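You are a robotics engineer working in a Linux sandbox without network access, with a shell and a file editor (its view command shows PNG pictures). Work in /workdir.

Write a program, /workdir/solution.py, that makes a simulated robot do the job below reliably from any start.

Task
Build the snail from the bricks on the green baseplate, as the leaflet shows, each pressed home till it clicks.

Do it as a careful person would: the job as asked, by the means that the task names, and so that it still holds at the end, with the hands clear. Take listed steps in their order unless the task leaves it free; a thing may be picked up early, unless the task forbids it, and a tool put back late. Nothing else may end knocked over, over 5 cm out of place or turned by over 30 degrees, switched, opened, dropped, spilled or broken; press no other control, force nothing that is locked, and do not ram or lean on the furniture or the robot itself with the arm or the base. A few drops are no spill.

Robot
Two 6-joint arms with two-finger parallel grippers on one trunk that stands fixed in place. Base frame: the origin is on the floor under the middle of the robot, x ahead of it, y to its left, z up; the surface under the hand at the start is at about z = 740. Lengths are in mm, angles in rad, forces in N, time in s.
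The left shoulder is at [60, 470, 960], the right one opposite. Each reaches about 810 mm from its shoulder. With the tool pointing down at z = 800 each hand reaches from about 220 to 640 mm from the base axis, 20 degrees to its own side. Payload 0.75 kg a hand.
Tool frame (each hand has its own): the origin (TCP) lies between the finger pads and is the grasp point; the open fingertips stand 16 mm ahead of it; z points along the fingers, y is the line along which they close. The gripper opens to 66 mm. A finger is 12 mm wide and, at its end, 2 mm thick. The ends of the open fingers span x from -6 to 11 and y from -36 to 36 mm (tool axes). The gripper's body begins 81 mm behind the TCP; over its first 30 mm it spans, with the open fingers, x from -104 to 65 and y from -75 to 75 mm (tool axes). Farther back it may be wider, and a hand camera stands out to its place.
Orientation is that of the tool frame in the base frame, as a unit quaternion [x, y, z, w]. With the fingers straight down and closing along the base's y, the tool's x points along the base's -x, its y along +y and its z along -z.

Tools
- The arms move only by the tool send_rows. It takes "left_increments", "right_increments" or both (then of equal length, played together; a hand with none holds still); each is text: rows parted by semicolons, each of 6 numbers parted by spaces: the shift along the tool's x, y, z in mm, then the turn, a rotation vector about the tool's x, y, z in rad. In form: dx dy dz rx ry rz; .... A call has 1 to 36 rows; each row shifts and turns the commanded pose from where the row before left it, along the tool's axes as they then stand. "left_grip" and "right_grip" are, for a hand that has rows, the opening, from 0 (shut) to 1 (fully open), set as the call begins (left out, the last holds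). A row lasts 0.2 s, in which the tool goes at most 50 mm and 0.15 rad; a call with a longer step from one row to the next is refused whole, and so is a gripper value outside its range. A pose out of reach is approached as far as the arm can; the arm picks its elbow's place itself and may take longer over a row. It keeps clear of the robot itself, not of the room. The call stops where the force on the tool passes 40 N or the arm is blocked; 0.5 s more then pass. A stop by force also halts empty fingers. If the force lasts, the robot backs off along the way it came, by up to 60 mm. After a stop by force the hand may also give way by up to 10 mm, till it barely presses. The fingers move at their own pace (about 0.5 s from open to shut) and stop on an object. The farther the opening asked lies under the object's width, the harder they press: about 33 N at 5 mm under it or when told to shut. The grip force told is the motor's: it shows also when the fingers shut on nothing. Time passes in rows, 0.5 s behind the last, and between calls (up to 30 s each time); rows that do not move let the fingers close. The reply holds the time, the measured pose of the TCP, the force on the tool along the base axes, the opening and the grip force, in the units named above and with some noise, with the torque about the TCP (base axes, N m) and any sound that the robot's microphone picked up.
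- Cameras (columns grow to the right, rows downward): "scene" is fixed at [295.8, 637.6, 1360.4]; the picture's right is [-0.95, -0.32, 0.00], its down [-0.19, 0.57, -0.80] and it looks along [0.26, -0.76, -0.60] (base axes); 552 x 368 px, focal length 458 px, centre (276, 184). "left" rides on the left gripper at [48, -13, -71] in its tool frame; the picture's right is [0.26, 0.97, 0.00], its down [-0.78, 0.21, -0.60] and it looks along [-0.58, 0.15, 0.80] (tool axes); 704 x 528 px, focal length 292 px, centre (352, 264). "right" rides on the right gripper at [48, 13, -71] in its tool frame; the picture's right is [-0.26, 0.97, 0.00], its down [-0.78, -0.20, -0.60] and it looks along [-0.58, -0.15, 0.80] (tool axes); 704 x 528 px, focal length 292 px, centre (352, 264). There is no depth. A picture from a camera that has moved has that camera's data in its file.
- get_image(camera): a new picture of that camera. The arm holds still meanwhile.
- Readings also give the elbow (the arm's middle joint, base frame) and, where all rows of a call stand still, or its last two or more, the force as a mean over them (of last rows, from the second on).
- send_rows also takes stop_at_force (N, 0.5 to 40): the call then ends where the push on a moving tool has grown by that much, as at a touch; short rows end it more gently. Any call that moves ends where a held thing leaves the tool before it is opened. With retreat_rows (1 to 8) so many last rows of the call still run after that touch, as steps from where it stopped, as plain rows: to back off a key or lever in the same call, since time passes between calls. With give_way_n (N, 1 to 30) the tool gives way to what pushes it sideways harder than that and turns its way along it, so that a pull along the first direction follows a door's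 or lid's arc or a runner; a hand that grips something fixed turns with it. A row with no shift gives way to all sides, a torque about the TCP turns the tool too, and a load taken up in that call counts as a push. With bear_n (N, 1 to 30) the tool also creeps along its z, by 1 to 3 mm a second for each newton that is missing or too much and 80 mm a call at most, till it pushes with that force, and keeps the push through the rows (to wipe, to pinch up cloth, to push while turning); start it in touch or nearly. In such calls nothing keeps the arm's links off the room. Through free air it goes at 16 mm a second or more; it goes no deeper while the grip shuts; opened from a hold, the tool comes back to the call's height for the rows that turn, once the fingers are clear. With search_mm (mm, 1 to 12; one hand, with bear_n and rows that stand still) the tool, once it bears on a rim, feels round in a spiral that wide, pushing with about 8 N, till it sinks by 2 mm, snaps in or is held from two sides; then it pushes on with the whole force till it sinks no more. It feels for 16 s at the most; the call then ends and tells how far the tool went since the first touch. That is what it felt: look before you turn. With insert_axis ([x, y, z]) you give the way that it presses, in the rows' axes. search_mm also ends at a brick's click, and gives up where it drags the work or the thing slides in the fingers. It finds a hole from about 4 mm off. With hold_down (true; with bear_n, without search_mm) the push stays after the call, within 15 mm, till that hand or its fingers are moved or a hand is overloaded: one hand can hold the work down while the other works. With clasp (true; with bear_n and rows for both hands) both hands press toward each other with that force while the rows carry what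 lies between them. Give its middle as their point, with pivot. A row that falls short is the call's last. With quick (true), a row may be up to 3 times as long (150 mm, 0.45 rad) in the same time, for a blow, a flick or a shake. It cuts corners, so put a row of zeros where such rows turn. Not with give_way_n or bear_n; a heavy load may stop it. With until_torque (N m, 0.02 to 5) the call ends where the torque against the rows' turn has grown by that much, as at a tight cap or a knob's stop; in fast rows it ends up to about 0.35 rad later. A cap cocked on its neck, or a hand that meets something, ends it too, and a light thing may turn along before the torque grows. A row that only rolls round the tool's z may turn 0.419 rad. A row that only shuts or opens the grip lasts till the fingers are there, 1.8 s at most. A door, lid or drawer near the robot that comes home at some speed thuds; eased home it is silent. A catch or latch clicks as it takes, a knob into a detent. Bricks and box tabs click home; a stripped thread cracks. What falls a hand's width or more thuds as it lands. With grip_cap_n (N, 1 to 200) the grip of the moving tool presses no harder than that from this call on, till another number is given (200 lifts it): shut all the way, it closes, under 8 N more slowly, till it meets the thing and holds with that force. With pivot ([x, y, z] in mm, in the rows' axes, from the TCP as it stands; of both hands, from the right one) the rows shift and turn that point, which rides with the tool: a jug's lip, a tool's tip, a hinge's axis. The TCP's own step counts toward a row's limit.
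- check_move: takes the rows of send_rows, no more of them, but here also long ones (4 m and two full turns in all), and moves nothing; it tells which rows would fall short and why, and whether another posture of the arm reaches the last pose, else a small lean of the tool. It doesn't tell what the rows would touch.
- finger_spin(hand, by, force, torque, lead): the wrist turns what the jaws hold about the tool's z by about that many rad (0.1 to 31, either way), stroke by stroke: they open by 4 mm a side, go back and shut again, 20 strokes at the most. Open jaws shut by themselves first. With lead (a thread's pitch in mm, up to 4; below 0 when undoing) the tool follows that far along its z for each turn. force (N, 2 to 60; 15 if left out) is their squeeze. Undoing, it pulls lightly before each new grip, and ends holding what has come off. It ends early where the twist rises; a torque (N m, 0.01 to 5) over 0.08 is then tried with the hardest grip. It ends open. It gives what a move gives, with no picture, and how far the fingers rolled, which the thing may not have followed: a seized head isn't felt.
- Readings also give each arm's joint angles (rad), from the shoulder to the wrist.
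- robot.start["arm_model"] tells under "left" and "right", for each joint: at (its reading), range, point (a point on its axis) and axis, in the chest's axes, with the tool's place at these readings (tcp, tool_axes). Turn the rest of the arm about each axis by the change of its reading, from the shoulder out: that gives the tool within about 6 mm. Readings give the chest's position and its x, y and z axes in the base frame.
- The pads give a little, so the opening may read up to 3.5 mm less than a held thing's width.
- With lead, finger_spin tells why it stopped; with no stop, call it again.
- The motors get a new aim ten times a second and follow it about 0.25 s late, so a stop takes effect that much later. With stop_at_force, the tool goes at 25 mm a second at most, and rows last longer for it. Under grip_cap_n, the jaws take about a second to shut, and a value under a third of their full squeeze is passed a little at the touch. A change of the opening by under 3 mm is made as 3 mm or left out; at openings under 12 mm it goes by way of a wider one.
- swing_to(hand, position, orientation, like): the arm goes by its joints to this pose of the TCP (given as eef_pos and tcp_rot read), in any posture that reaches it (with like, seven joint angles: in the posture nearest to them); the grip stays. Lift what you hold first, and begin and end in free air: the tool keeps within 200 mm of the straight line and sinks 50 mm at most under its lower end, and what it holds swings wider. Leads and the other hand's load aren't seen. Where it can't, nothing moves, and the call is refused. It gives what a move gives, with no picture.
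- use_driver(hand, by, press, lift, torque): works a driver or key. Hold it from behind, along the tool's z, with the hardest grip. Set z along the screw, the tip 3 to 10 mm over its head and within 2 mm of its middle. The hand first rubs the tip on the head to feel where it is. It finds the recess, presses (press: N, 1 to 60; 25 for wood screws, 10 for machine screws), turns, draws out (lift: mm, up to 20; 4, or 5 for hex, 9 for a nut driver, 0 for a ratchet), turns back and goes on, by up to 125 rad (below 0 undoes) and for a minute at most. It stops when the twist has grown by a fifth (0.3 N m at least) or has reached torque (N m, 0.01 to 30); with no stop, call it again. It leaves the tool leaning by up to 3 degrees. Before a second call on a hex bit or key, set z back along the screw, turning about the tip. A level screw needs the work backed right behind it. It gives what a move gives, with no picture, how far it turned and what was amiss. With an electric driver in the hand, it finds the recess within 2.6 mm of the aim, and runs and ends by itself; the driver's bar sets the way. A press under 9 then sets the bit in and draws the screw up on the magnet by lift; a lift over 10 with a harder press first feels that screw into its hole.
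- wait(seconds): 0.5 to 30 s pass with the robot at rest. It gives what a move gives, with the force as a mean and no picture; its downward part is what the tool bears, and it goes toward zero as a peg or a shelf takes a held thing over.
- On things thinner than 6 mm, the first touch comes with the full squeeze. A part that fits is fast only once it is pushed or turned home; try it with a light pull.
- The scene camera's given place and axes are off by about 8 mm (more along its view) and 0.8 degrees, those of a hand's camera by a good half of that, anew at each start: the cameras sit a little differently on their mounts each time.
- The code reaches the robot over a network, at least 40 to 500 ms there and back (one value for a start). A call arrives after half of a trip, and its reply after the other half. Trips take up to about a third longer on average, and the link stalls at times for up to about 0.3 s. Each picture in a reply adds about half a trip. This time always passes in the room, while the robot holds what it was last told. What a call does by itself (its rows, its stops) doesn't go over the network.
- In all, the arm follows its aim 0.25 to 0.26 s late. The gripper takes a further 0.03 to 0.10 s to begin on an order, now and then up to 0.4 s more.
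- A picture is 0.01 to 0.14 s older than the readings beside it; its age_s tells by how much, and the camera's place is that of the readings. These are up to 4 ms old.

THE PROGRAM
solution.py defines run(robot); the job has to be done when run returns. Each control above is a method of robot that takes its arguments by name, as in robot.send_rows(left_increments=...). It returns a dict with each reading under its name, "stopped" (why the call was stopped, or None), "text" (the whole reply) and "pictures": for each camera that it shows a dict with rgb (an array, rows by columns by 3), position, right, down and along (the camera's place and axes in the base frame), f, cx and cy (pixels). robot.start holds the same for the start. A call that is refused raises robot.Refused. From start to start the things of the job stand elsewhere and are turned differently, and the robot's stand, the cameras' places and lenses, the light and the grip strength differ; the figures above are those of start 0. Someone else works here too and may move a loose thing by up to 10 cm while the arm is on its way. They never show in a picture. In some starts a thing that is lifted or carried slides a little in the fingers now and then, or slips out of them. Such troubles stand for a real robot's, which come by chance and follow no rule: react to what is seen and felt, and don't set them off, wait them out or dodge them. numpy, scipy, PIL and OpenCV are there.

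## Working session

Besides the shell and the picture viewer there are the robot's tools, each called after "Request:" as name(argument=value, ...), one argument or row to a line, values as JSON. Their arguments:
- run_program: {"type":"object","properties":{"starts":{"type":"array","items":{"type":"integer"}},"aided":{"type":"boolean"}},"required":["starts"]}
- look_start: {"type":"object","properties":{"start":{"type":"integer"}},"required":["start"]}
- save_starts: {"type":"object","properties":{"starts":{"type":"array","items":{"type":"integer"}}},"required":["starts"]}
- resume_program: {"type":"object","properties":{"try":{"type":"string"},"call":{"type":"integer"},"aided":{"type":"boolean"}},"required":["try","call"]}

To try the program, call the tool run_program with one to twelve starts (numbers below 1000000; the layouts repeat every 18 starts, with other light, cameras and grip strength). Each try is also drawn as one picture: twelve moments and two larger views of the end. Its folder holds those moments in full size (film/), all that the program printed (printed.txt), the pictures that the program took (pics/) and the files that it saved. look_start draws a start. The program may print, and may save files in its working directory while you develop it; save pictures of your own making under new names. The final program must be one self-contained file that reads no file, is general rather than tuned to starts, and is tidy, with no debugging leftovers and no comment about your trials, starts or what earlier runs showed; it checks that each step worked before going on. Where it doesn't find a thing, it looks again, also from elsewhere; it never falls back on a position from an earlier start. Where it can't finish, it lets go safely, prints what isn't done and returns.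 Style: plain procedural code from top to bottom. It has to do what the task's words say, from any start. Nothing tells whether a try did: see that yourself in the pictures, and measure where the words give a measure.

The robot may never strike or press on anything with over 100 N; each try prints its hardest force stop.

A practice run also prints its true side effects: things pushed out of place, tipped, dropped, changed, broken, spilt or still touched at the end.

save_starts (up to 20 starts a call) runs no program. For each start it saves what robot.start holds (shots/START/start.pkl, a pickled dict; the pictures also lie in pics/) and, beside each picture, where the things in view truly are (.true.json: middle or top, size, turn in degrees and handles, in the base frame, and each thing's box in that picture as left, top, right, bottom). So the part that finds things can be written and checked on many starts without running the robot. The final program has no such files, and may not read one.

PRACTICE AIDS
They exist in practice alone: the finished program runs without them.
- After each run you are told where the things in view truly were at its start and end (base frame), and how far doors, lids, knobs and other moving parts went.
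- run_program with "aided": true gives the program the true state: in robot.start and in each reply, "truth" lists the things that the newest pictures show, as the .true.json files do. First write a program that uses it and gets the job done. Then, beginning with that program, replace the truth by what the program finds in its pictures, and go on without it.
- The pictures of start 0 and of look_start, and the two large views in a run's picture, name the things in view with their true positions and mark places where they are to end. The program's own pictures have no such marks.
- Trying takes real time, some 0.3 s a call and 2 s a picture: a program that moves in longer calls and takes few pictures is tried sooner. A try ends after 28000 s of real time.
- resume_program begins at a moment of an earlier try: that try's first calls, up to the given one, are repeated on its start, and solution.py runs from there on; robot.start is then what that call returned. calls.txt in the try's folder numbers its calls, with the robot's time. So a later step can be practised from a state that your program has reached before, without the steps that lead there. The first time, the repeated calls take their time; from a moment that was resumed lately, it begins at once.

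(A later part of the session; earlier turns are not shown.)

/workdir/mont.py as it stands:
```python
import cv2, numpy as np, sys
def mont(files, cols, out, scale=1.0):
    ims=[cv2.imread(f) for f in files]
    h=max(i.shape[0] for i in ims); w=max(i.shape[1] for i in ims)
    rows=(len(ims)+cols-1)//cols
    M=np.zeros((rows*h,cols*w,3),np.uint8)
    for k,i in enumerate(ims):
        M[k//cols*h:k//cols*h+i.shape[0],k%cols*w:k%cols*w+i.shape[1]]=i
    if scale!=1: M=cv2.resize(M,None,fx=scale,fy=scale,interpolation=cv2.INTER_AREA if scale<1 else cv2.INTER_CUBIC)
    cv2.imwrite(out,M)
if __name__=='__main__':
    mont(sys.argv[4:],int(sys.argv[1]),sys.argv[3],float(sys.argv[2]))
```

Request:
run_program(
  starts=[0],
  aided=true,
)

```text
start 0: the program ran to its end; ended at 35 s after 34 calls; force stops 1, the hardest at 46 N; side effects: none; picture: runs/003_start0/film.png
truly, at the start (base frame, mm): green base plate middle [528.0, -85.0, 745.0], turned 89.0 degrees; yellow two-by-two sloped brick middle [422.0, -338.0, 752.0], turned -4.0 degrees; yellow two-by-four brick middle [396.0, 85.0, 752.0], turned -80.0 degrees; yellow two-by-four brick middle [510.0, -346.0, 752.0], turned 68.0 degrees; red two-by-three brick middle [485.0, 58.0, 752.0], turned 89.0 degrees; red two-by-three brick middle [432.0, -50.0, 752.0], turned 151.0 degrees; yellow two-by-two brick middle [497.0, 224.0, 752.0], turned 24.0 degrees; red two-by-two brick middle [369.0, -30.0, 752.0], turned 168.0 degrees; white two-by-two brick middle [533.0, -262.0, 752.0], turned 180.0 degrees; blue two-by-two brick middle [494.0, 169.0, 752.0], turned -98.0 degrees; yellow two-by-three brick middle [671.0, -372.0, 752.0], turned 66.0 degrees; red two-by-two sloped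 brick middle [537.0, 72.0, 752.0], turned -157.0 degrees; blue two-by-two brick middle [679.0, 220.0, 752.0], turned -57.0 degrees; blue two-by-two sloped brick middle [642.0, -100.0, 752.0], turned -23.0 degrees; blue two-by-two building plate middle [602.0, -225.0, 745.0], turned 7.0 degrees; yellow two-by-two building plate middle [389.0, -152.0, 745.0], turned -83.0 degrees
truly, at the end (base frame, mm): green base plate middle [511.0, -91.0, 745.0], turned 85.0 degrees; yellow two-by-two sloped brick middle [422.0, -338.0, 752.0], turned -4.0 degrees; yellow two-by-four brick middle [396.0, 85.0, 752.0], turned -80.0 degrees; yellow two-by-four brick middle [510.0, -346.0, 752.0], turned 68.0 degrees; red two-by-three brick middle [485.0, 58.0, 752.0], turned 89.0 degrees; red two-by-three brick middle [432.0, -50.0, 752.0], turned 151.0 degrees; yellow two-by-two brick middle [497.0, 224.0, 752.0], turned 24.0 degrees; red two-by-two brick middle [369.0, -30.0, 752.0], turned 168.0 degrees; white two-by-two brick middle [533.0, -262.0, 752.0], turned 180.0 degrees; blue two-by-two brick middle [494.0, 169.0, 752.0], turned -98.0 degrees; yellow two-by-three brick middle [671.0, -372.0, 752.0], turned 66.0 degrees; red two-by-two sloped brick middle [537.0, 72.0, 752.0], turned -157.0 degrees; blue two-by-two brick middle [679.0, 220.0, 752.0], turned -57.0 degrees; blue two-by-two sloped brick middle [642.0, -100.0, 752.0], turned -23.0 degrees; blue two-by-two building plate middle [602.0, -225.0, 745.0], turned 7.0 degrees; yellow two-by-two building plate middle [389.0, -152.0, 745.0], turned -83.0 degrees
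3, -0.005]
left_wrist_force: [2.4, -1.7, 0.0]
left_torque: [0.02, 0.05, 0.03]
left_gripper_width: 66.0
left_grasp_force: 0.0
left_joint angles: [0.78, -0.147, 0.0, 1.782, 0.005, 1.518, 0.785]
left_elbow: [70.7, 459.9, 1265.0]
right_eef_pos: [637.1, -91.9, 892.1]
right_tcp_rot: [0.005, 0.958, 0.02, 0.285]
right_wrist_force: [-7.4, -6.3, 6.3]
right_torque: [0.16, -0.08, 0.08]
right_gripper_width: 66.0
right_grasp_force: 0.1
right_joint angles: [0.67, 1.187, 0.0, 0.243, -0.335, 1.237, 0.716]
right_elbow: [295.1, -283.1, 1017.0]
right hand out of reach, approached as far as the arm can: row 1 (row 1: joint 2 at its end (1 is at the shoulder); short by 17.0 mm and 0.017 rad)
right joints allow a turn about the tool's z of: [2.269, -3.665]
chest position: [-0.0, -0.0, 960.0]
chest axes: [[1.0, 0.0, 0.0], [0.0, 1.0, 0.0], [0.0, 0.0, 1.0]]
taken dict_keys(['stopped', 'text', 'taken', 'truth', 'pictures'])
left [680.  70. 960.] [-102.7   42.5   22.2] [-0.33226603  8.09910717 -0.08903042] None [] 25.2
left [650.  70. 880.] [-67.8  40.3  90.8] [-0.1324959   7.62730833 -0.39166583] None [] 26.2
left [620.  70. 810.] [-4.3 10.4 28.2] [-0.14822249  1.17746013  0.55317385] None [] 28.2
left [680. -20. 960.] [ -63.7   99.4 -120.5] [-0.51000324  0.92696768  0.5751367 ] None [] 29.1
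left [650. -20. 880.] [-34.5  99.1 -44.7] [-0.31042611  1.03792675  0.27281137] None [] 30.1
left [620. -20. 810.] [-4.3 95.5 34.3] [-0.67185055  0.34377826  0.29435984] None [] 31.1
time_s: 31.1
left_eef_pos: [615.7, 75.5, 844.3]
left_tcp_rot: [-0.004, 0.967, -0.005, 0.256]
left_wrist_force: [-3.1, 3.2, 1.9]
left_torque: [-0.05, 0.04, -0.03]
left_gripper_width: 66.0
left_grasp_force: 0.0
left_joint angles: [0.71, 1.237, 0.0, 0.281, -0.344, 1.23, 0.768]
left_elbow: [289.9, 272.1, 1001.9]
left hand out of reach, approached as far as the arm can: row 1 (row 1: joint 2 at its end (1 is at the shoulder); short by 23.0 mm and 0.0 rad)
right_eef_pos: [352.3, -326.7, 1010.8]
right_tcp_rot: [0.001, 1.0, -0.006, -0.004]
right_wrist_force: [3.5, 2.6, -0.5]
right_torque: [0.01, -0.11, -0.01]
right_gripper_width: 66.0
right_grasp_force: 0.1
right_joint angles: [0.461, -0.087, 0.0, 1.838, -0.007, 1.405, 0.463]
right_elbow: [89.9, -454.9, 1263.9]
left joints allow a turn about the tool's z of: [3.84, -2.269]
chest position: [-0.0, -0.0, 960.0]
chest axes: [[1.0, 0.0, 0.0], [0.0, 1.0, 0.0], [0.0, 0.0, 1.0]]
stops so far: 1, the hardest at 46 N
taken dict_keys(['stopped', 'text', 'taken', 'truth', 'pictures'])
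```

```bash
cd /workdir/runs/003_start0; ls . pics; grep -E '^(left|right) \[|^\[' printed.txt; cut -c1-200 calls.txt | head -40
```

```text
.:
calls.txt
film
film.png
pics
printed.txt
solution.py

pics:
000_left.json
000_left.png
000_right.json
000_right.png
000_scene.json
000_scene.png
004_right.json
004_right.png
006_right.json
006_right.png
008_right.json
008_right.png
011_right.json
011_right.png
013_right.json
013_right.png
015_right.json
015_right.png
018_right.json
018_right.png
020_right.json
020_right.png
022_right.json
022_right.png
027_left.json
027_left.png
029_left.json
029_left.png
032_left.json
032_left.png
034_left.json
034_left.png
036_left.json
036_left.png
038_left.json
038_left.png
['Refused', 'start']
right [ 680. -230.  960.] [-1.   3.8  0.9] [0.52387731 0.56537281 0.2590293 ] None [] 5.2
right [ 650. -230.  880.] [ -0.1  -5.8 -24.2] [-0.96632503  1.76074603 -0.3775355 ] None [] 7.0
right [ 620. -230.  810.] [ 0.5 -0.3  1.1] [-0.33216878 -0.26894924 -0.08900436] None [] 8.5
right [ 680. -130.  960.] [-17.1 -27.5 -17.1] [ 0.72357714 -2.048192   -0.04343134] None [] 10.5
right [ 650. -130.  880.] [-0.1 -0.1  1.7] [0.13245061 0.20362461 0.39153197] None [] 12.4
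right [ 620. -130.  810.] [ -1.1  -0.9 -21.8] [-0.77479474  0.92696644 -0.20760562] None [] 14.1
right [680. -30. 960.] [-41.4 -69.2 -64.9] [ 1.58681446 -2.63021649 -0.16783134] None [] 15.6
right [650. -30. 880.] [-12.  -68.6   2.3] [ 1.36548333 -1.7962868  -0.22713068] None [] 16.5
right [620. -30. 810.] [ 17.1 -61.9  82.1] [ 2.36318592 -3.13448934  0.03975425] None [] 17.5
left [680.  70. 960.] [-102.7   42.5   22.2] [-0.33226603  8.09910717 -0.08903042] None [] 25.2
left [650.  70. 880.] [-67.8  40.3  90.8] [-0.1324959   7.62730833 -0.39166583] None [] 26.2
left [620.  70. 810.] [-4.3 10.4 28.2] [-0.14822249  1.17746013  0.55317385] None [] 28.2
left [680. -20. 960.] [ -63.7   99.4 -120.5] [-0.51000324  0.92696768  0.5751367 ] None [] 29.1
left [650. -20. 880.] [-34.5  99.1 -44.7] [-0.31042611  1.03792675  0.27281137] None [] 30.1
left [620. -20. 810.] [-4.3 95.5 34.3] [-0.67185055  0.34377826  0.29435984] None [] 31.1
1 1.8 s send_rows
2 5.2 s send_rows
3 5.3 s get_image
4 7.0 s send_rows
5 7.1 s get_image
6 8.5 s send_rows
7 8.6 s get_image
8 10.5 s send_rows
9 10.7 s get_image
10 12.4 s send_rows
11 12.5 s get_image
12 14.1 s send_rows
13 14.2 s get_image
14 15.6 s send_rows
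15 15.7 s get_image
16 16.5 s send_rows
17 16.6 s get_image
18 17.5 s send_rows
19 17.6 s get_image
20 18.8 s send_rows
21 22.2 s send_rows
22 25.2 s send_rows
23 25.3 s get_image
24 26.2 s send_rows
25 26.3 s get_image
26 28.2 s send_rows
27 28.3 s get_image
28 29.1 s send_rows
29 29.2 s get_image
30 30.1 s send_rows
31 30.2 s get_image
32 31.1 s send_rows
33 31.2 s get_image
34 34.9 s send_rows
```

View /workdir/runs/003_start0/film.png

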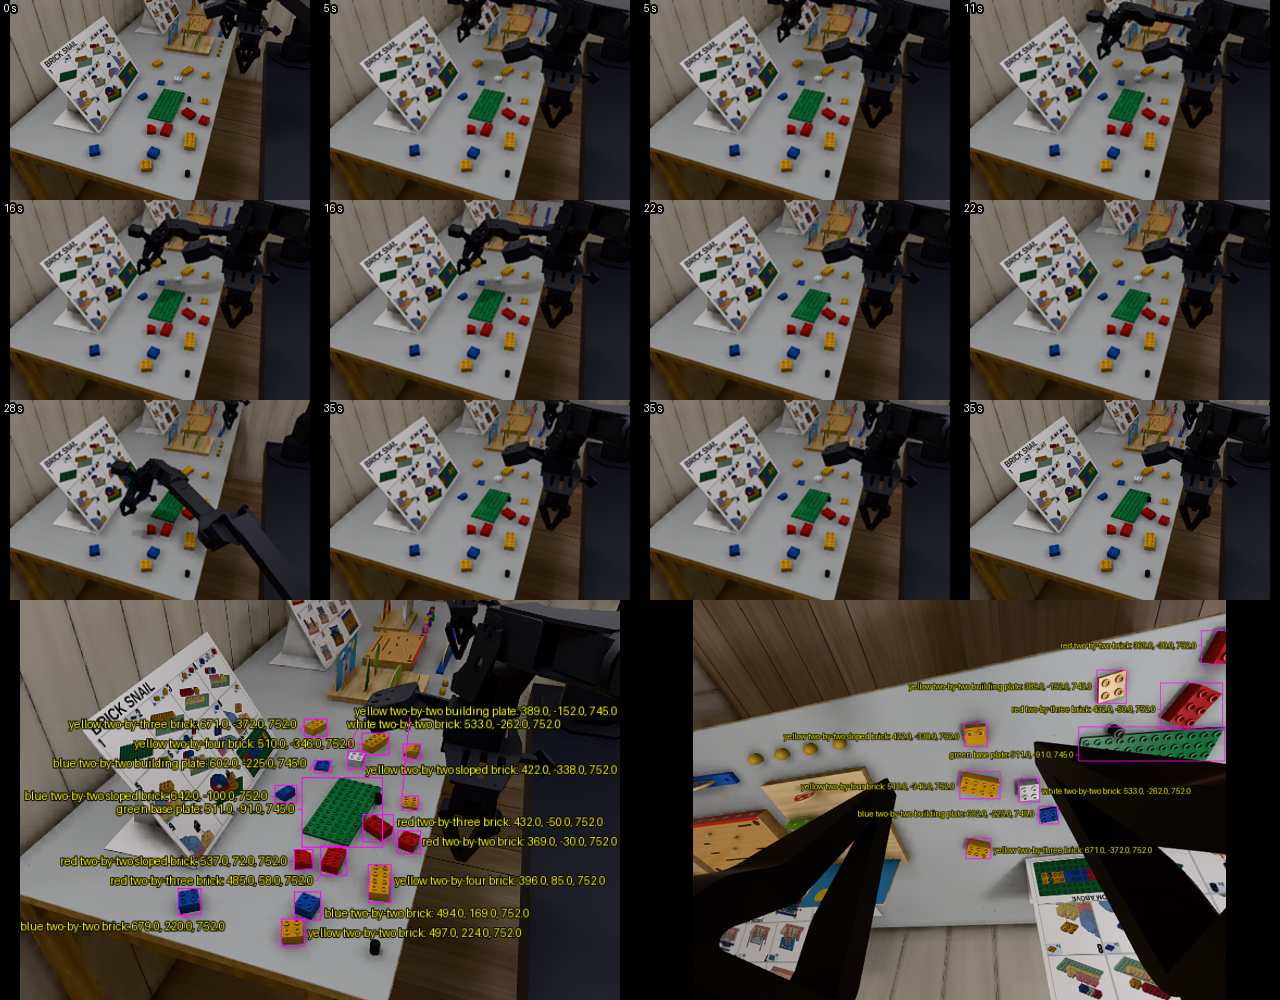

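```bash
cd /workdir; python3 - <<'E'
import cv2,glob,numpy as np
from mont import mont
fs=sorted(glob.glob('runs/003_start0/pics/0[0-3]*_right.png')+glob.glob('runs/003_start0/pics/0[0-3]*_left.png'))
fs=[f for f in fs if '000_' not in f]
out=[]
for f in fs:
    o='v/r_'+f.split('/')[-1]; cv2.imwrite(o,cv2.rotate(cv2.imread(f),cv2.ROTATE_180)); out.append(o)
print(out)
mont(out[:6],3,'v/a.png',0.9); mont(out[6:12],3,'v/b.png',0.9)
E
```

```text
['v/r_004_right.png', 'v/r_006_right.png', 'v/r_008_right.png', 'v/r_011_right.png', 'v/r_013_right.png', 'v/r_015_right.png', 'v/r_018_right.png', 'v/r_020_right.png', 'v/r_022_right.png', 'v/r_027_left.png', 'v/r_029_left.png', 'v/r_032_left.png', 'v/r_034_left.png', 'v/r_036_left.png', 'v/r_038_left.png']
```

View /workdir/v/a.png

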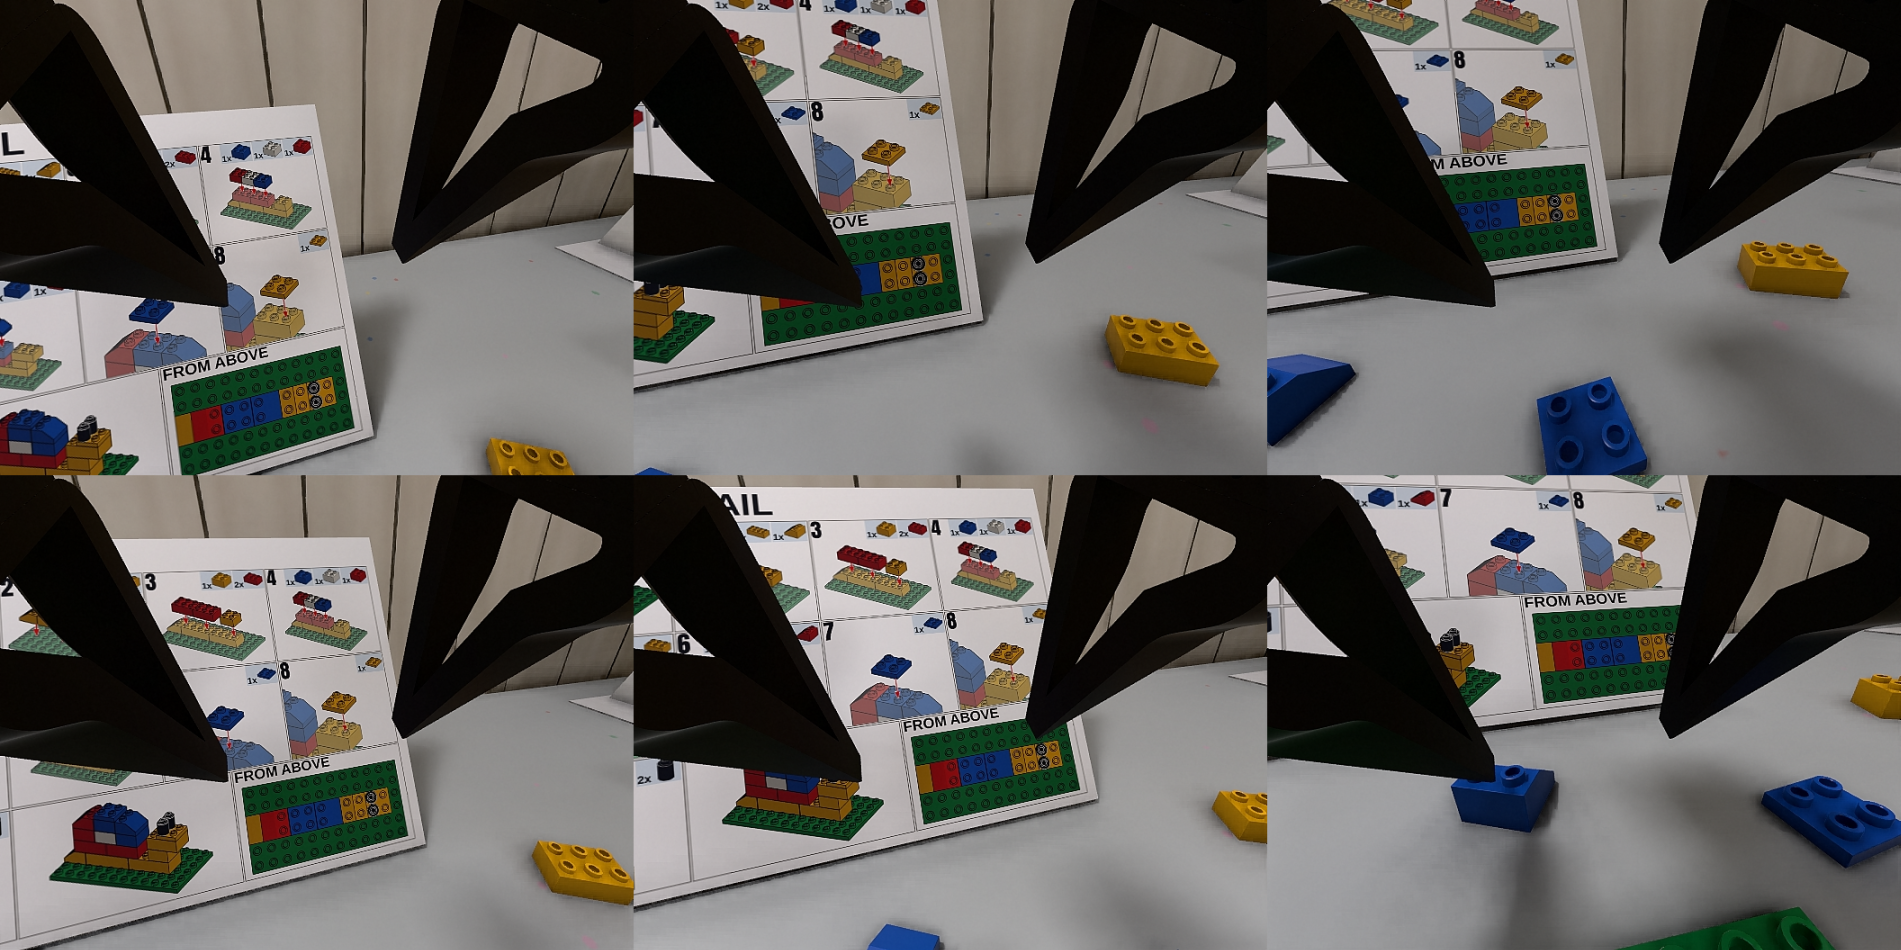

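View /workdir/v/b.png

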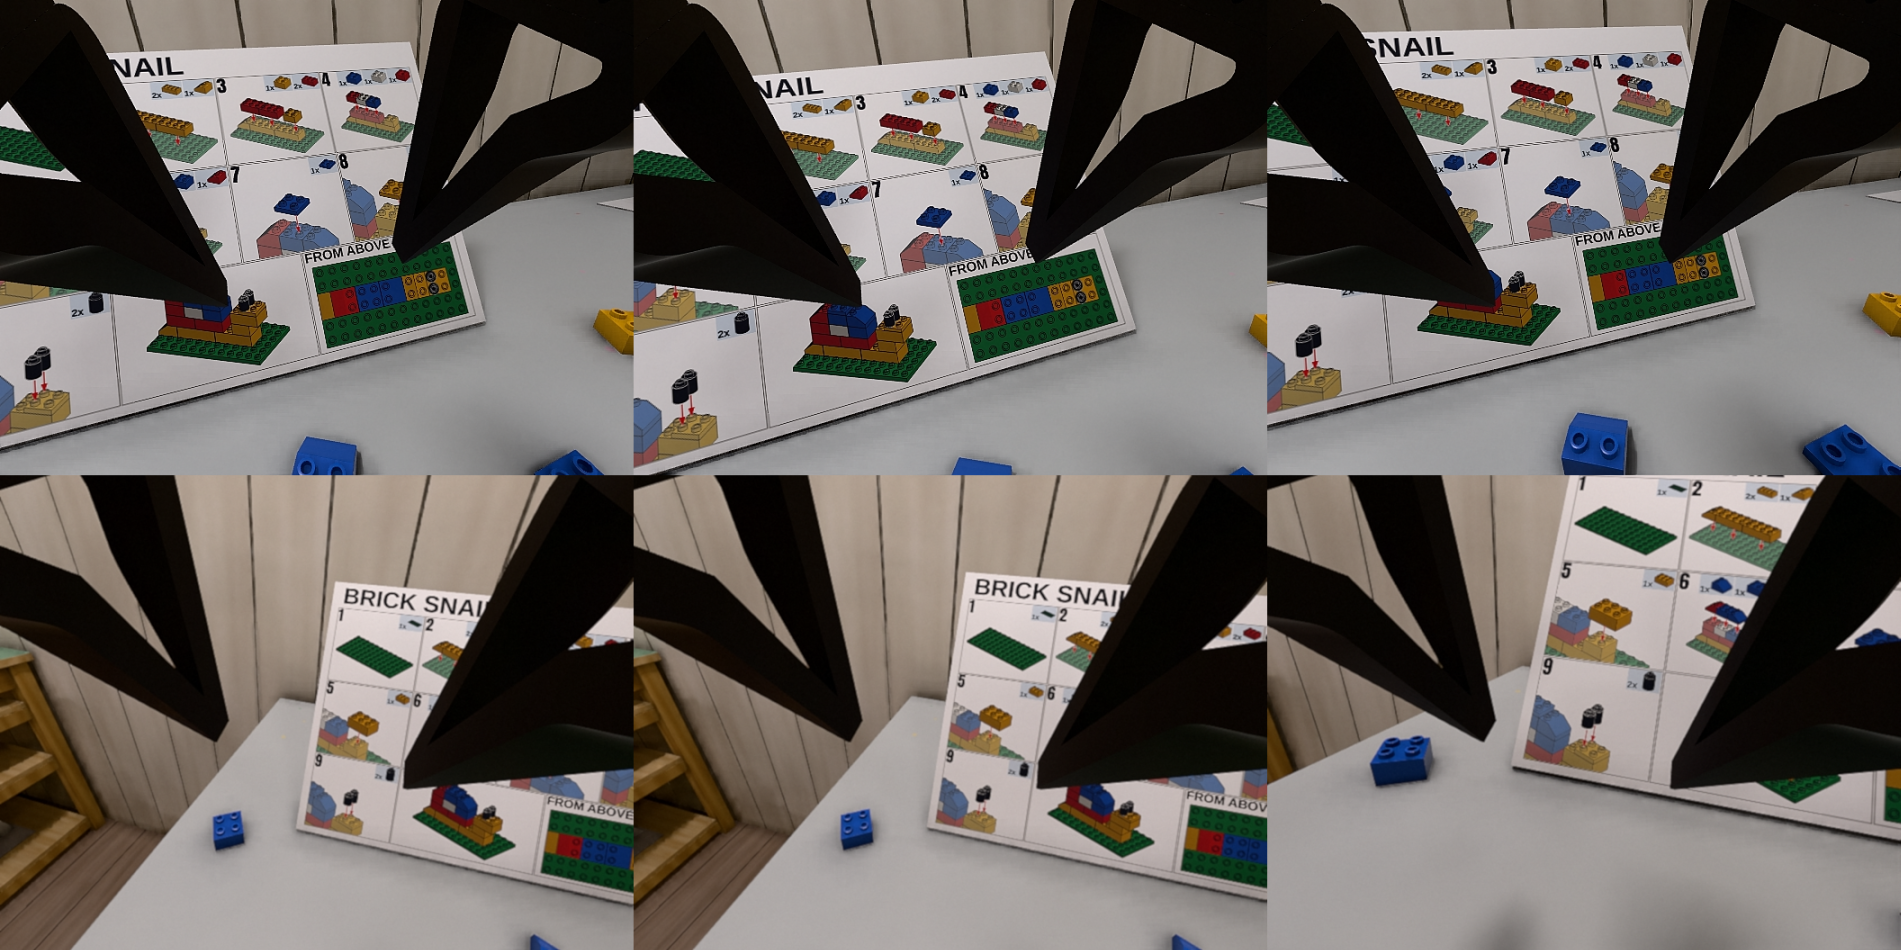

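```bash
cd /workdir; python3 - <<'E'
import cv2,numpy as np
def crop(f,x0,y0,x1,y1,s):
    return cv2.resize(cv2.imread(f)[y0:y1,x0:x1],None,fx=s,fy=s,interpolation=cv2.INTER_CUBIC)
a=crop('v/r_013_right.png',290,250,520,400,4)
b=crop('v/r_011_right.png',30,340,260,490,4)
c=crop('v/r_013_right.png',200,40,430,190,4)
d=crop('v/r_013_right.png',220,140,450,290,4)
M=np.vstack([np.hstack([a,b]),np.hstack([c,d])])
M=(255*(M/255.)**0.7).astype(np.uint8)
cv2.imwrite('v/a.png',M)
E
```

```text
(no output)
```

View /workdir/v/a.png

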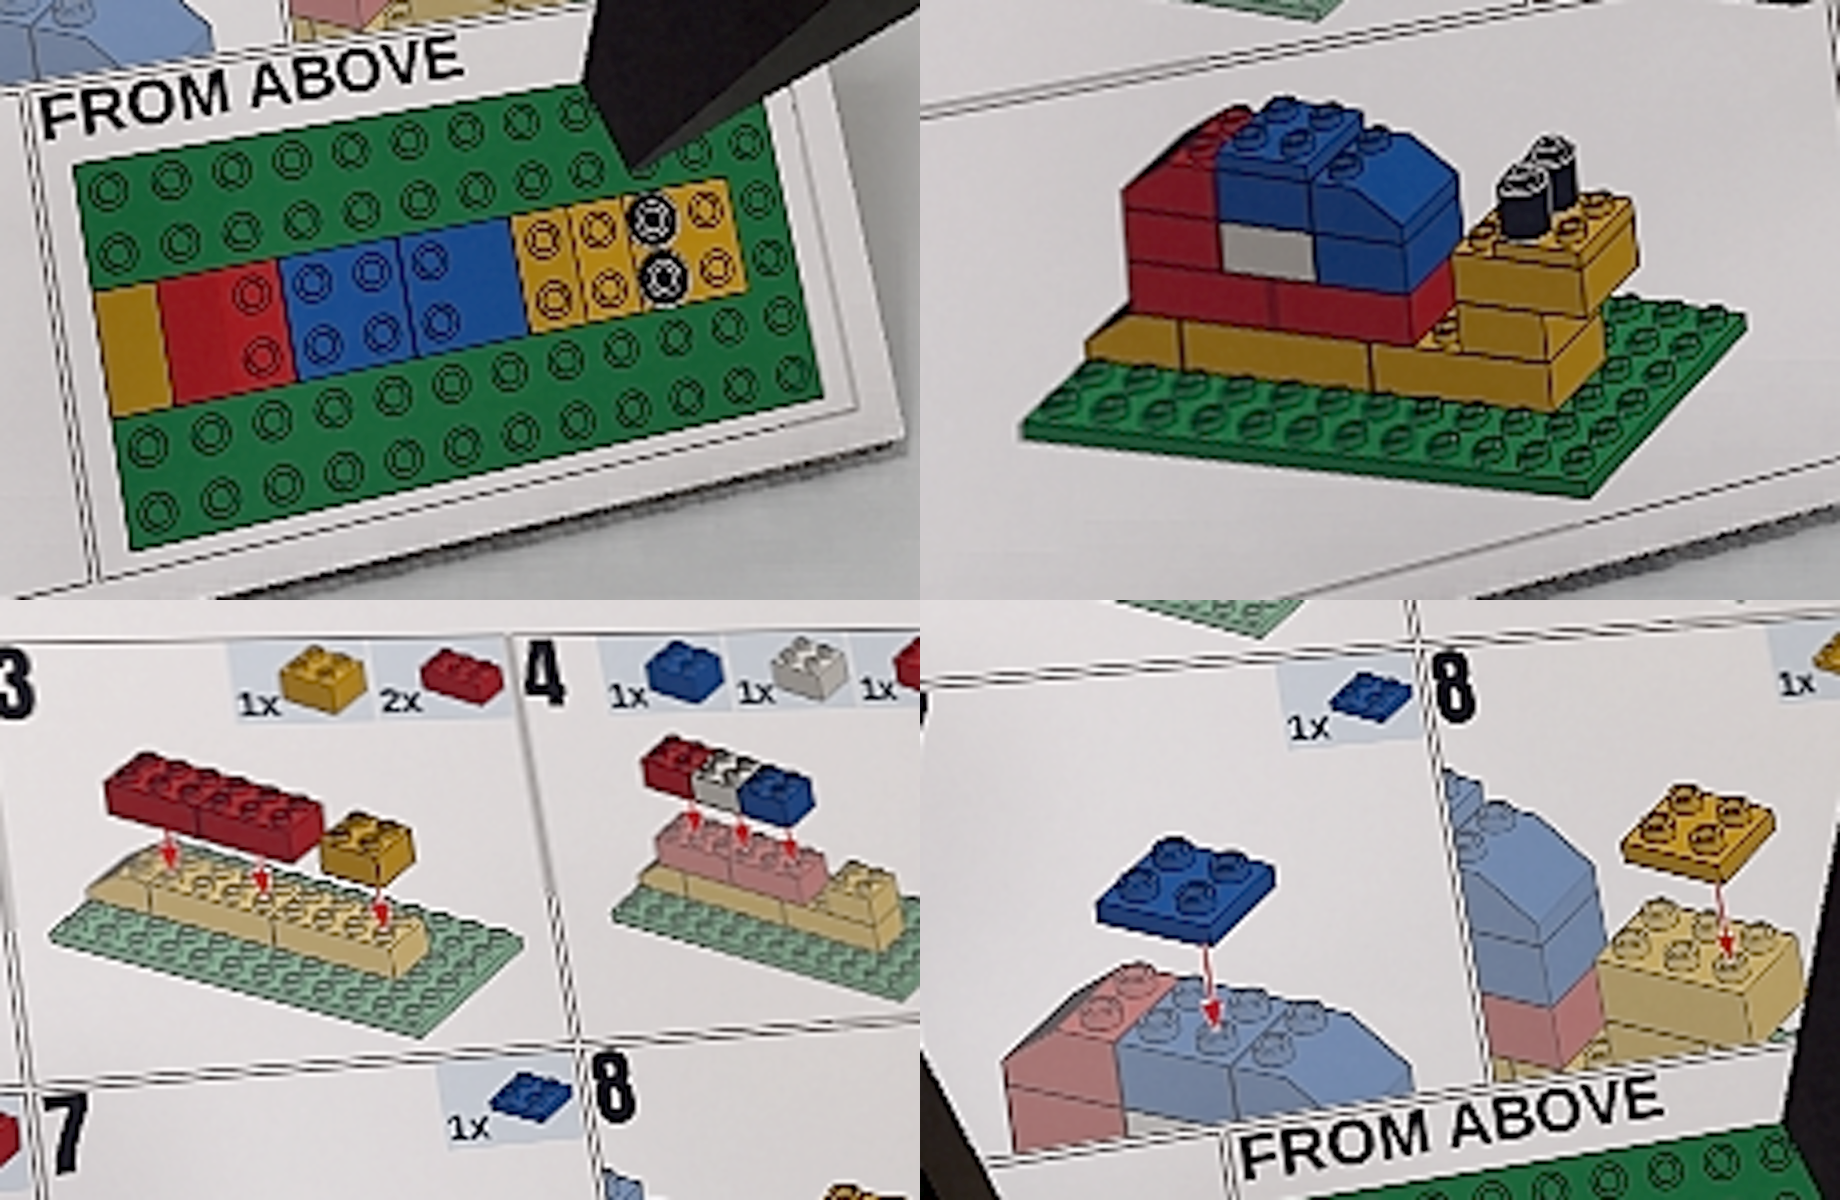

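```bash
cd /workdir
cat > solution.py <<'E'
import numpy as np, pickle, cv2
from scipy.spatial.transform import Rotation as Rot

def pose(r, h):
    return np.array(r[h+'_eef_pos'], float), Rot.from_quat(r[h+'_tcp_rot']).as_matrix()

def rows_to(p0, R0, p1, R1, step=30, turn=0.12):
    rv = Rot.from_matrix(R0.T @ R1).as_rotvec()
    n = max(1, int(np.ceil(max(np.linalg.norm(p1-p0)/step, np.linalg.norm(rv)/turn))))
    out = []
    R = R0
    for i in range(n):
        d = R.T @ (p1-p0)/n
        out.append(list(d)+list(rv/n))
        R = R @ Rot.from_rotvec(rv/n).as_matrix()
    return out
def txt(rows): return '; '.join(' '.join('%.4f' % v for v in r) for r in rows)
DOWN = np.diag([-1., 1, -1])
def rz(a): return Rot.from_euler('z', a, degrees=True).as_matrix()
def run(robot):
    np.set_printoptions(precision=2, suppress=True, linewidth=200)
    r = robot.start
    h = 'right'
    log = []
    cp, cR = pose(r, h)
    def go(p, R, tag='', still=2, pic=False, **k):
        nonlocal cp, cR, r
        p = np.array(p, float)
        r = robot.send_rows(**{h+'_increments': txt(rows_to(cp, cR, p, R) + [[0]*6]*still)}, **k)
        cp, cR = p, R
        mp, mR = pose(r, h)
        print(tag, p, 'err', mp-p, np.degrees(Rot.from_matrix(mR@R.T).as_rotvec()), 'F', r[h+'_wrist_force'], r['stopped'], r['time_s'], r[h+'_joint angles'])
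        g = robot.get_image(camera=h) if pic else None
        log.append((tag, cp, cR, r, g))
    go([450, -160, 900], DOWN, 'a', pic=True)
    for i in range(3): go(cp, cR, 'zero')
    go([450, -160, 820], DOWN, 'b', pic=True)
    for i in range(2): go(cp, cR, 'zero')
    for ax in range(3):
        for d in (1, 1, 1, 1, -1, -1, -1, -1, -1, -1, 2):
            go(cp + np.eye(3)[ax]*d, cR, 'ax%d' % ax, still=1)
    for yaw in (0, 45, 90, -45, -90):
        go([467, -149, 800], rz(yaw) @ DOWN, 'yaw', pic=True)
    go([467, -149, 860], rz(90) @ DOWN, 'hi', pic=True)
    go([467, -200, 790], rz(90) @ DOWN, 'c', pic=True)
    go([467, -100, 790], rz(90) @ DOWN, 'c', pic=True)
    go([467, -149, 790], rz(90) @ DOWN, 'c', pic=True, right_grip=0.5)
    go([467, -149, 790], rz(90) @ DOWN, 'c', pic=True, right_grip=0.0)
    go([354, -172, 810], rz(0) @ DOWN, 'c', pic=True, right_grip=1)
    go([342, -320, 810], rz(0) @ DOWN, 'c', pic=True)
    go([347, -388, 810], rz(0) @ DOWN, 'c', pic=True)
    go([481, -450, 810], rz(0) @ DOWN, 'c', pic=True)
    go([550, -320, 810], rz(0) @ DOWN, 'c', pic=True)
    go([450, -320, 950], rz(0) @ DOWN, 'c', pic=True)
    print(r['text'])
    pickle.dump(log, open('log.pkl', 'wb'))
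E
```

```text
(no output)
```

Request:
run_program(
  starts=[1],
  aided=true,
)

```text
start 1: the program ran to its end; ended at 124 s after 74 calls; force stops 0; side effects: none; picture: runs/004_start1/film.png
truly, at the start (base frame, mm): green base plate middle [467.0, -149.0, 745.0], turned 89.0 degrees; yellow two-by-two sloped brick middle [342.0, -320.0, 752.0], turned -16.0 degrees; yellow two-by-four brick middle [430.0, 50.0, 752.0], turned -180.0 degrees; yellow two-by-four brick middle [610.0, -422.0, 752.0], turned 105.0 degrees; red two-by-three brick middle [513.0, 121.0, 752.0], turned -82.0 degrees; red two-by-three brick middle [501.0, -395.0, 752.0], turned 80.0 degrees; yellow two-by-two brick middle [354.0, -172.0, 752.0], turned -29.0 degrees; red two-by-two brick middle [372.0, 129.0, 752.0], turned -12.0 degrees; white two-by-two brick middle [481.0, -472.0, 752.0], turned -92.0 degrees; blue two-by-two brick middle [371.0, -91.0, 752.0], turned -164.0 degrees; yellow two-by-three brick middle [575.0, -312.0, 752.0], turned 86.0 degrees; red two-by-two sloped brick middle [501.0, 6.0, 752.0], turned 18.0 degrees; blue two-by-two brick middle [388.0, 197.0, 752.0], turned 80.0 degrees; blue two-by-two sloped brick middle [565.0, -191.0, 752.0], turned 34.0 degrees; blue two-by-two building plate middle [347.0, -388.0, 745.0], turned -43.0 degrees; yellow two-by-two building plate middle [564.0, -22.0, 745.0], turned -89.0 degrees
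truly, at the end (base frame, mm): green base plate middle [467.0, -149.0, 745.0], turned 89.0 degrees; yellow two-by-two sloped brick middle [342.0, -320.0, 752.0], turned -16.0 degrees; yellow two-by-four brick middle [430.0, 50.0, 752.0], turned -180.0 degrees; yellow two-by-four brick middle [610.0, -422.0, 752.0], turned 105.0 degrees; red two-by-three brick middle [513.0, 121.0, 752.0], turned -82.0 degrees; red two-by-three brick middle [501.0, -395.0, 752.0], turned 80.0 degrees; yellow two-by-two brick middle [354.0, -172.0, 752.0], turned -29.0 degrees; red two-by-two brick middle [372.0, 129.0, 752.0], turned -12.0 degrees; white two-by-two brick middle [481.0, -472.0, 752.0], turned -92.0 degrees; blue two-by-two brick middle [371.0, -91.0, 752.0], turned -164.0 degrees; yellow two-by-three brick middle [575.0, -312.0, 752.0], turned 86.0 degrees; red two-by-two sloped brick middle [501.0, 6.0, 752.0], turned 18.0 degrees; blue two-by-two brick middle [388.0, 197.0, 752.0], turned 80.0 degrees; blue two-by-two sloped brick middle [565.0, -191.0, 752.0], turned 34.0 degrees; blue two-by-two building plate middle [347.0, -388.0, 745.0], turned -43.0 degrees; yellow two-by-two building plate middle [564.0, -22.0, 745.0], turned -89.0 degrees
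1.  1.3] [ 0.  0. -0.] F [-3.7, -1.7, 0.2] None 82.2 [0.668, 0.766, 0.0, 1.265, 0.002, 1.108, 2.238]
hi [ 467. -149.  860.] err [ -1.8  -1.3 -15.4] [-1.05  1.22  0.32] F [5.2, 4.3, -1.4] None 89.9 [0.668, 0.709, 0.0, 1.22, -0.002, 1.241, -0.908]
c [ 467. -200.  790.] err [-1.6  1.8 -4.7] [-0.32  0.32  0.  ] F [4.0, 3.1, 0.4] None 92.8 [0.592, 0.703, 0.0, 1.45, -0.002, 0.995, -0.979]
c [ 467. -100.  790.] err [-0.5 -0.6  2.5] [ 0.08 -0.41  0.16] F [-6.3, -6.4, 1.2] None 95.9 [0.738, 0.883, 0.0, 1.07, -0.003, 1.182, -0.834]
c [ 467. -149.  790.] err [ -5.6  -1.6 -14.1] [-1.13  1.3   0.16] F [5.8, 5.8, -3.0] None 98.6 [0.672, 0.81, 0.0, 1.278, -0.002, 1.084, -0.902]
c [ 467. -149.  790.] err [ -5.1  -1.9 -13.6] [-1.05  1.22  0.32] F [5.6, 4.0, -2.2] None 101.3 [0.672, 0.808, 0.0, 1.279, -0.003, 1.082, -0.902]
c [ 354. -172.  810.] err [ 0.2 -3.4 -9.6] [-0.69  0.69  0.11] F [4.5, 3.7, -2.6] None 106.3 [0.785, 0.489, 0.0, 1.799, 0.0, 0.873, 0.784]
c [ 342. -320.  810.] err [-1.   1.1 -5.3] [-0.46  0.8   0.23] F [4.0, 2.8, -2.0] None 109.6 [0.494, 0.25, 0.0, 2.204, 0.0, 0.705, 0.49]
c [ 347. -388.  810.] err [ 0.3  1.7 -3.6] [0.11 0.8  0.23] F [3.4, 1.5, -2.9] None 112.5 [0.281, 0.197, 0.0, 2.281, 0.01, 0.677, 0.269]
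c [ 481. -450.  810.] err [-0.1  2.5  1. ] [ 0.57 -0.46  0.11] F [-6.4, 0.4, 1.4] None 115.8 [0.049, 0.468, 0.0, 1.791, 0.014, 0.878, 0.038]
c [ 550. -320.  810.] err [-0.7  1.2  1.8] [ 0.57 -0.23  0.11] F [-6.8, -2.6, 1.1] None 119.0 [0.295, 0.721, 0.0, 1.314, 0.01, 1.1, 0.29]
c [ 450. -320.  950.] err [ 2.1 -1.1 -9.7] [0.23 0.92 0.11] F [4.8, 1.7, -1.3] None 122.5 [0.36, 0.269, 0.0, 1.618, 0.009, 1.269, 0.354]
time_s: 122.5
left_eef_pos: [339.0, 104.0, 998.4]
left_tcp_rot: [-0.001, 1.0, 0.005, -0.005]
left_wrist_force: [-0.6, -1.0, -0.1]
left_mean force: [-0.72, 0.0, 0.01]
left_torque: [0.03, -0.06, 0.03]
left_gripper_width: 66.1
left_grasp_force: 0.1
left_joint angles: [0.918, 0.368, 0.0, 1.269, 0.002, 1.518, 0.92]
left_elbow: [158.9, 339.9, 1217.9]
right_eef_pos: [452.1, -321.1, 940.3]
right_tcp_rot: [-0.001, 1.0, 0.002, -0.008]
right_wrist_force: [4.8, 1.7, -1.3]
right_mean force: [5.7, 2.11, -1.01]
right_torque: [0.1, -0.17, -0.02]
right_gripper_width: 66.1
right_grasp_force: 0.0
right_joint angles: [0.36, 0.269, 0.0, 1.618, 0.009, 1.269, 0.354]
right_elbow: [188.0, -422.0, 1233.2]
right joints allow a turn about the tool's z of: [2.618, -3.316]
chest position: [-0.1, 0.2, 960.0]
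chest axes: [[1.0, 0.0, 0.0], [0.0, 1.0, 0.0], [0.0, 0.0, 1.0]]
```

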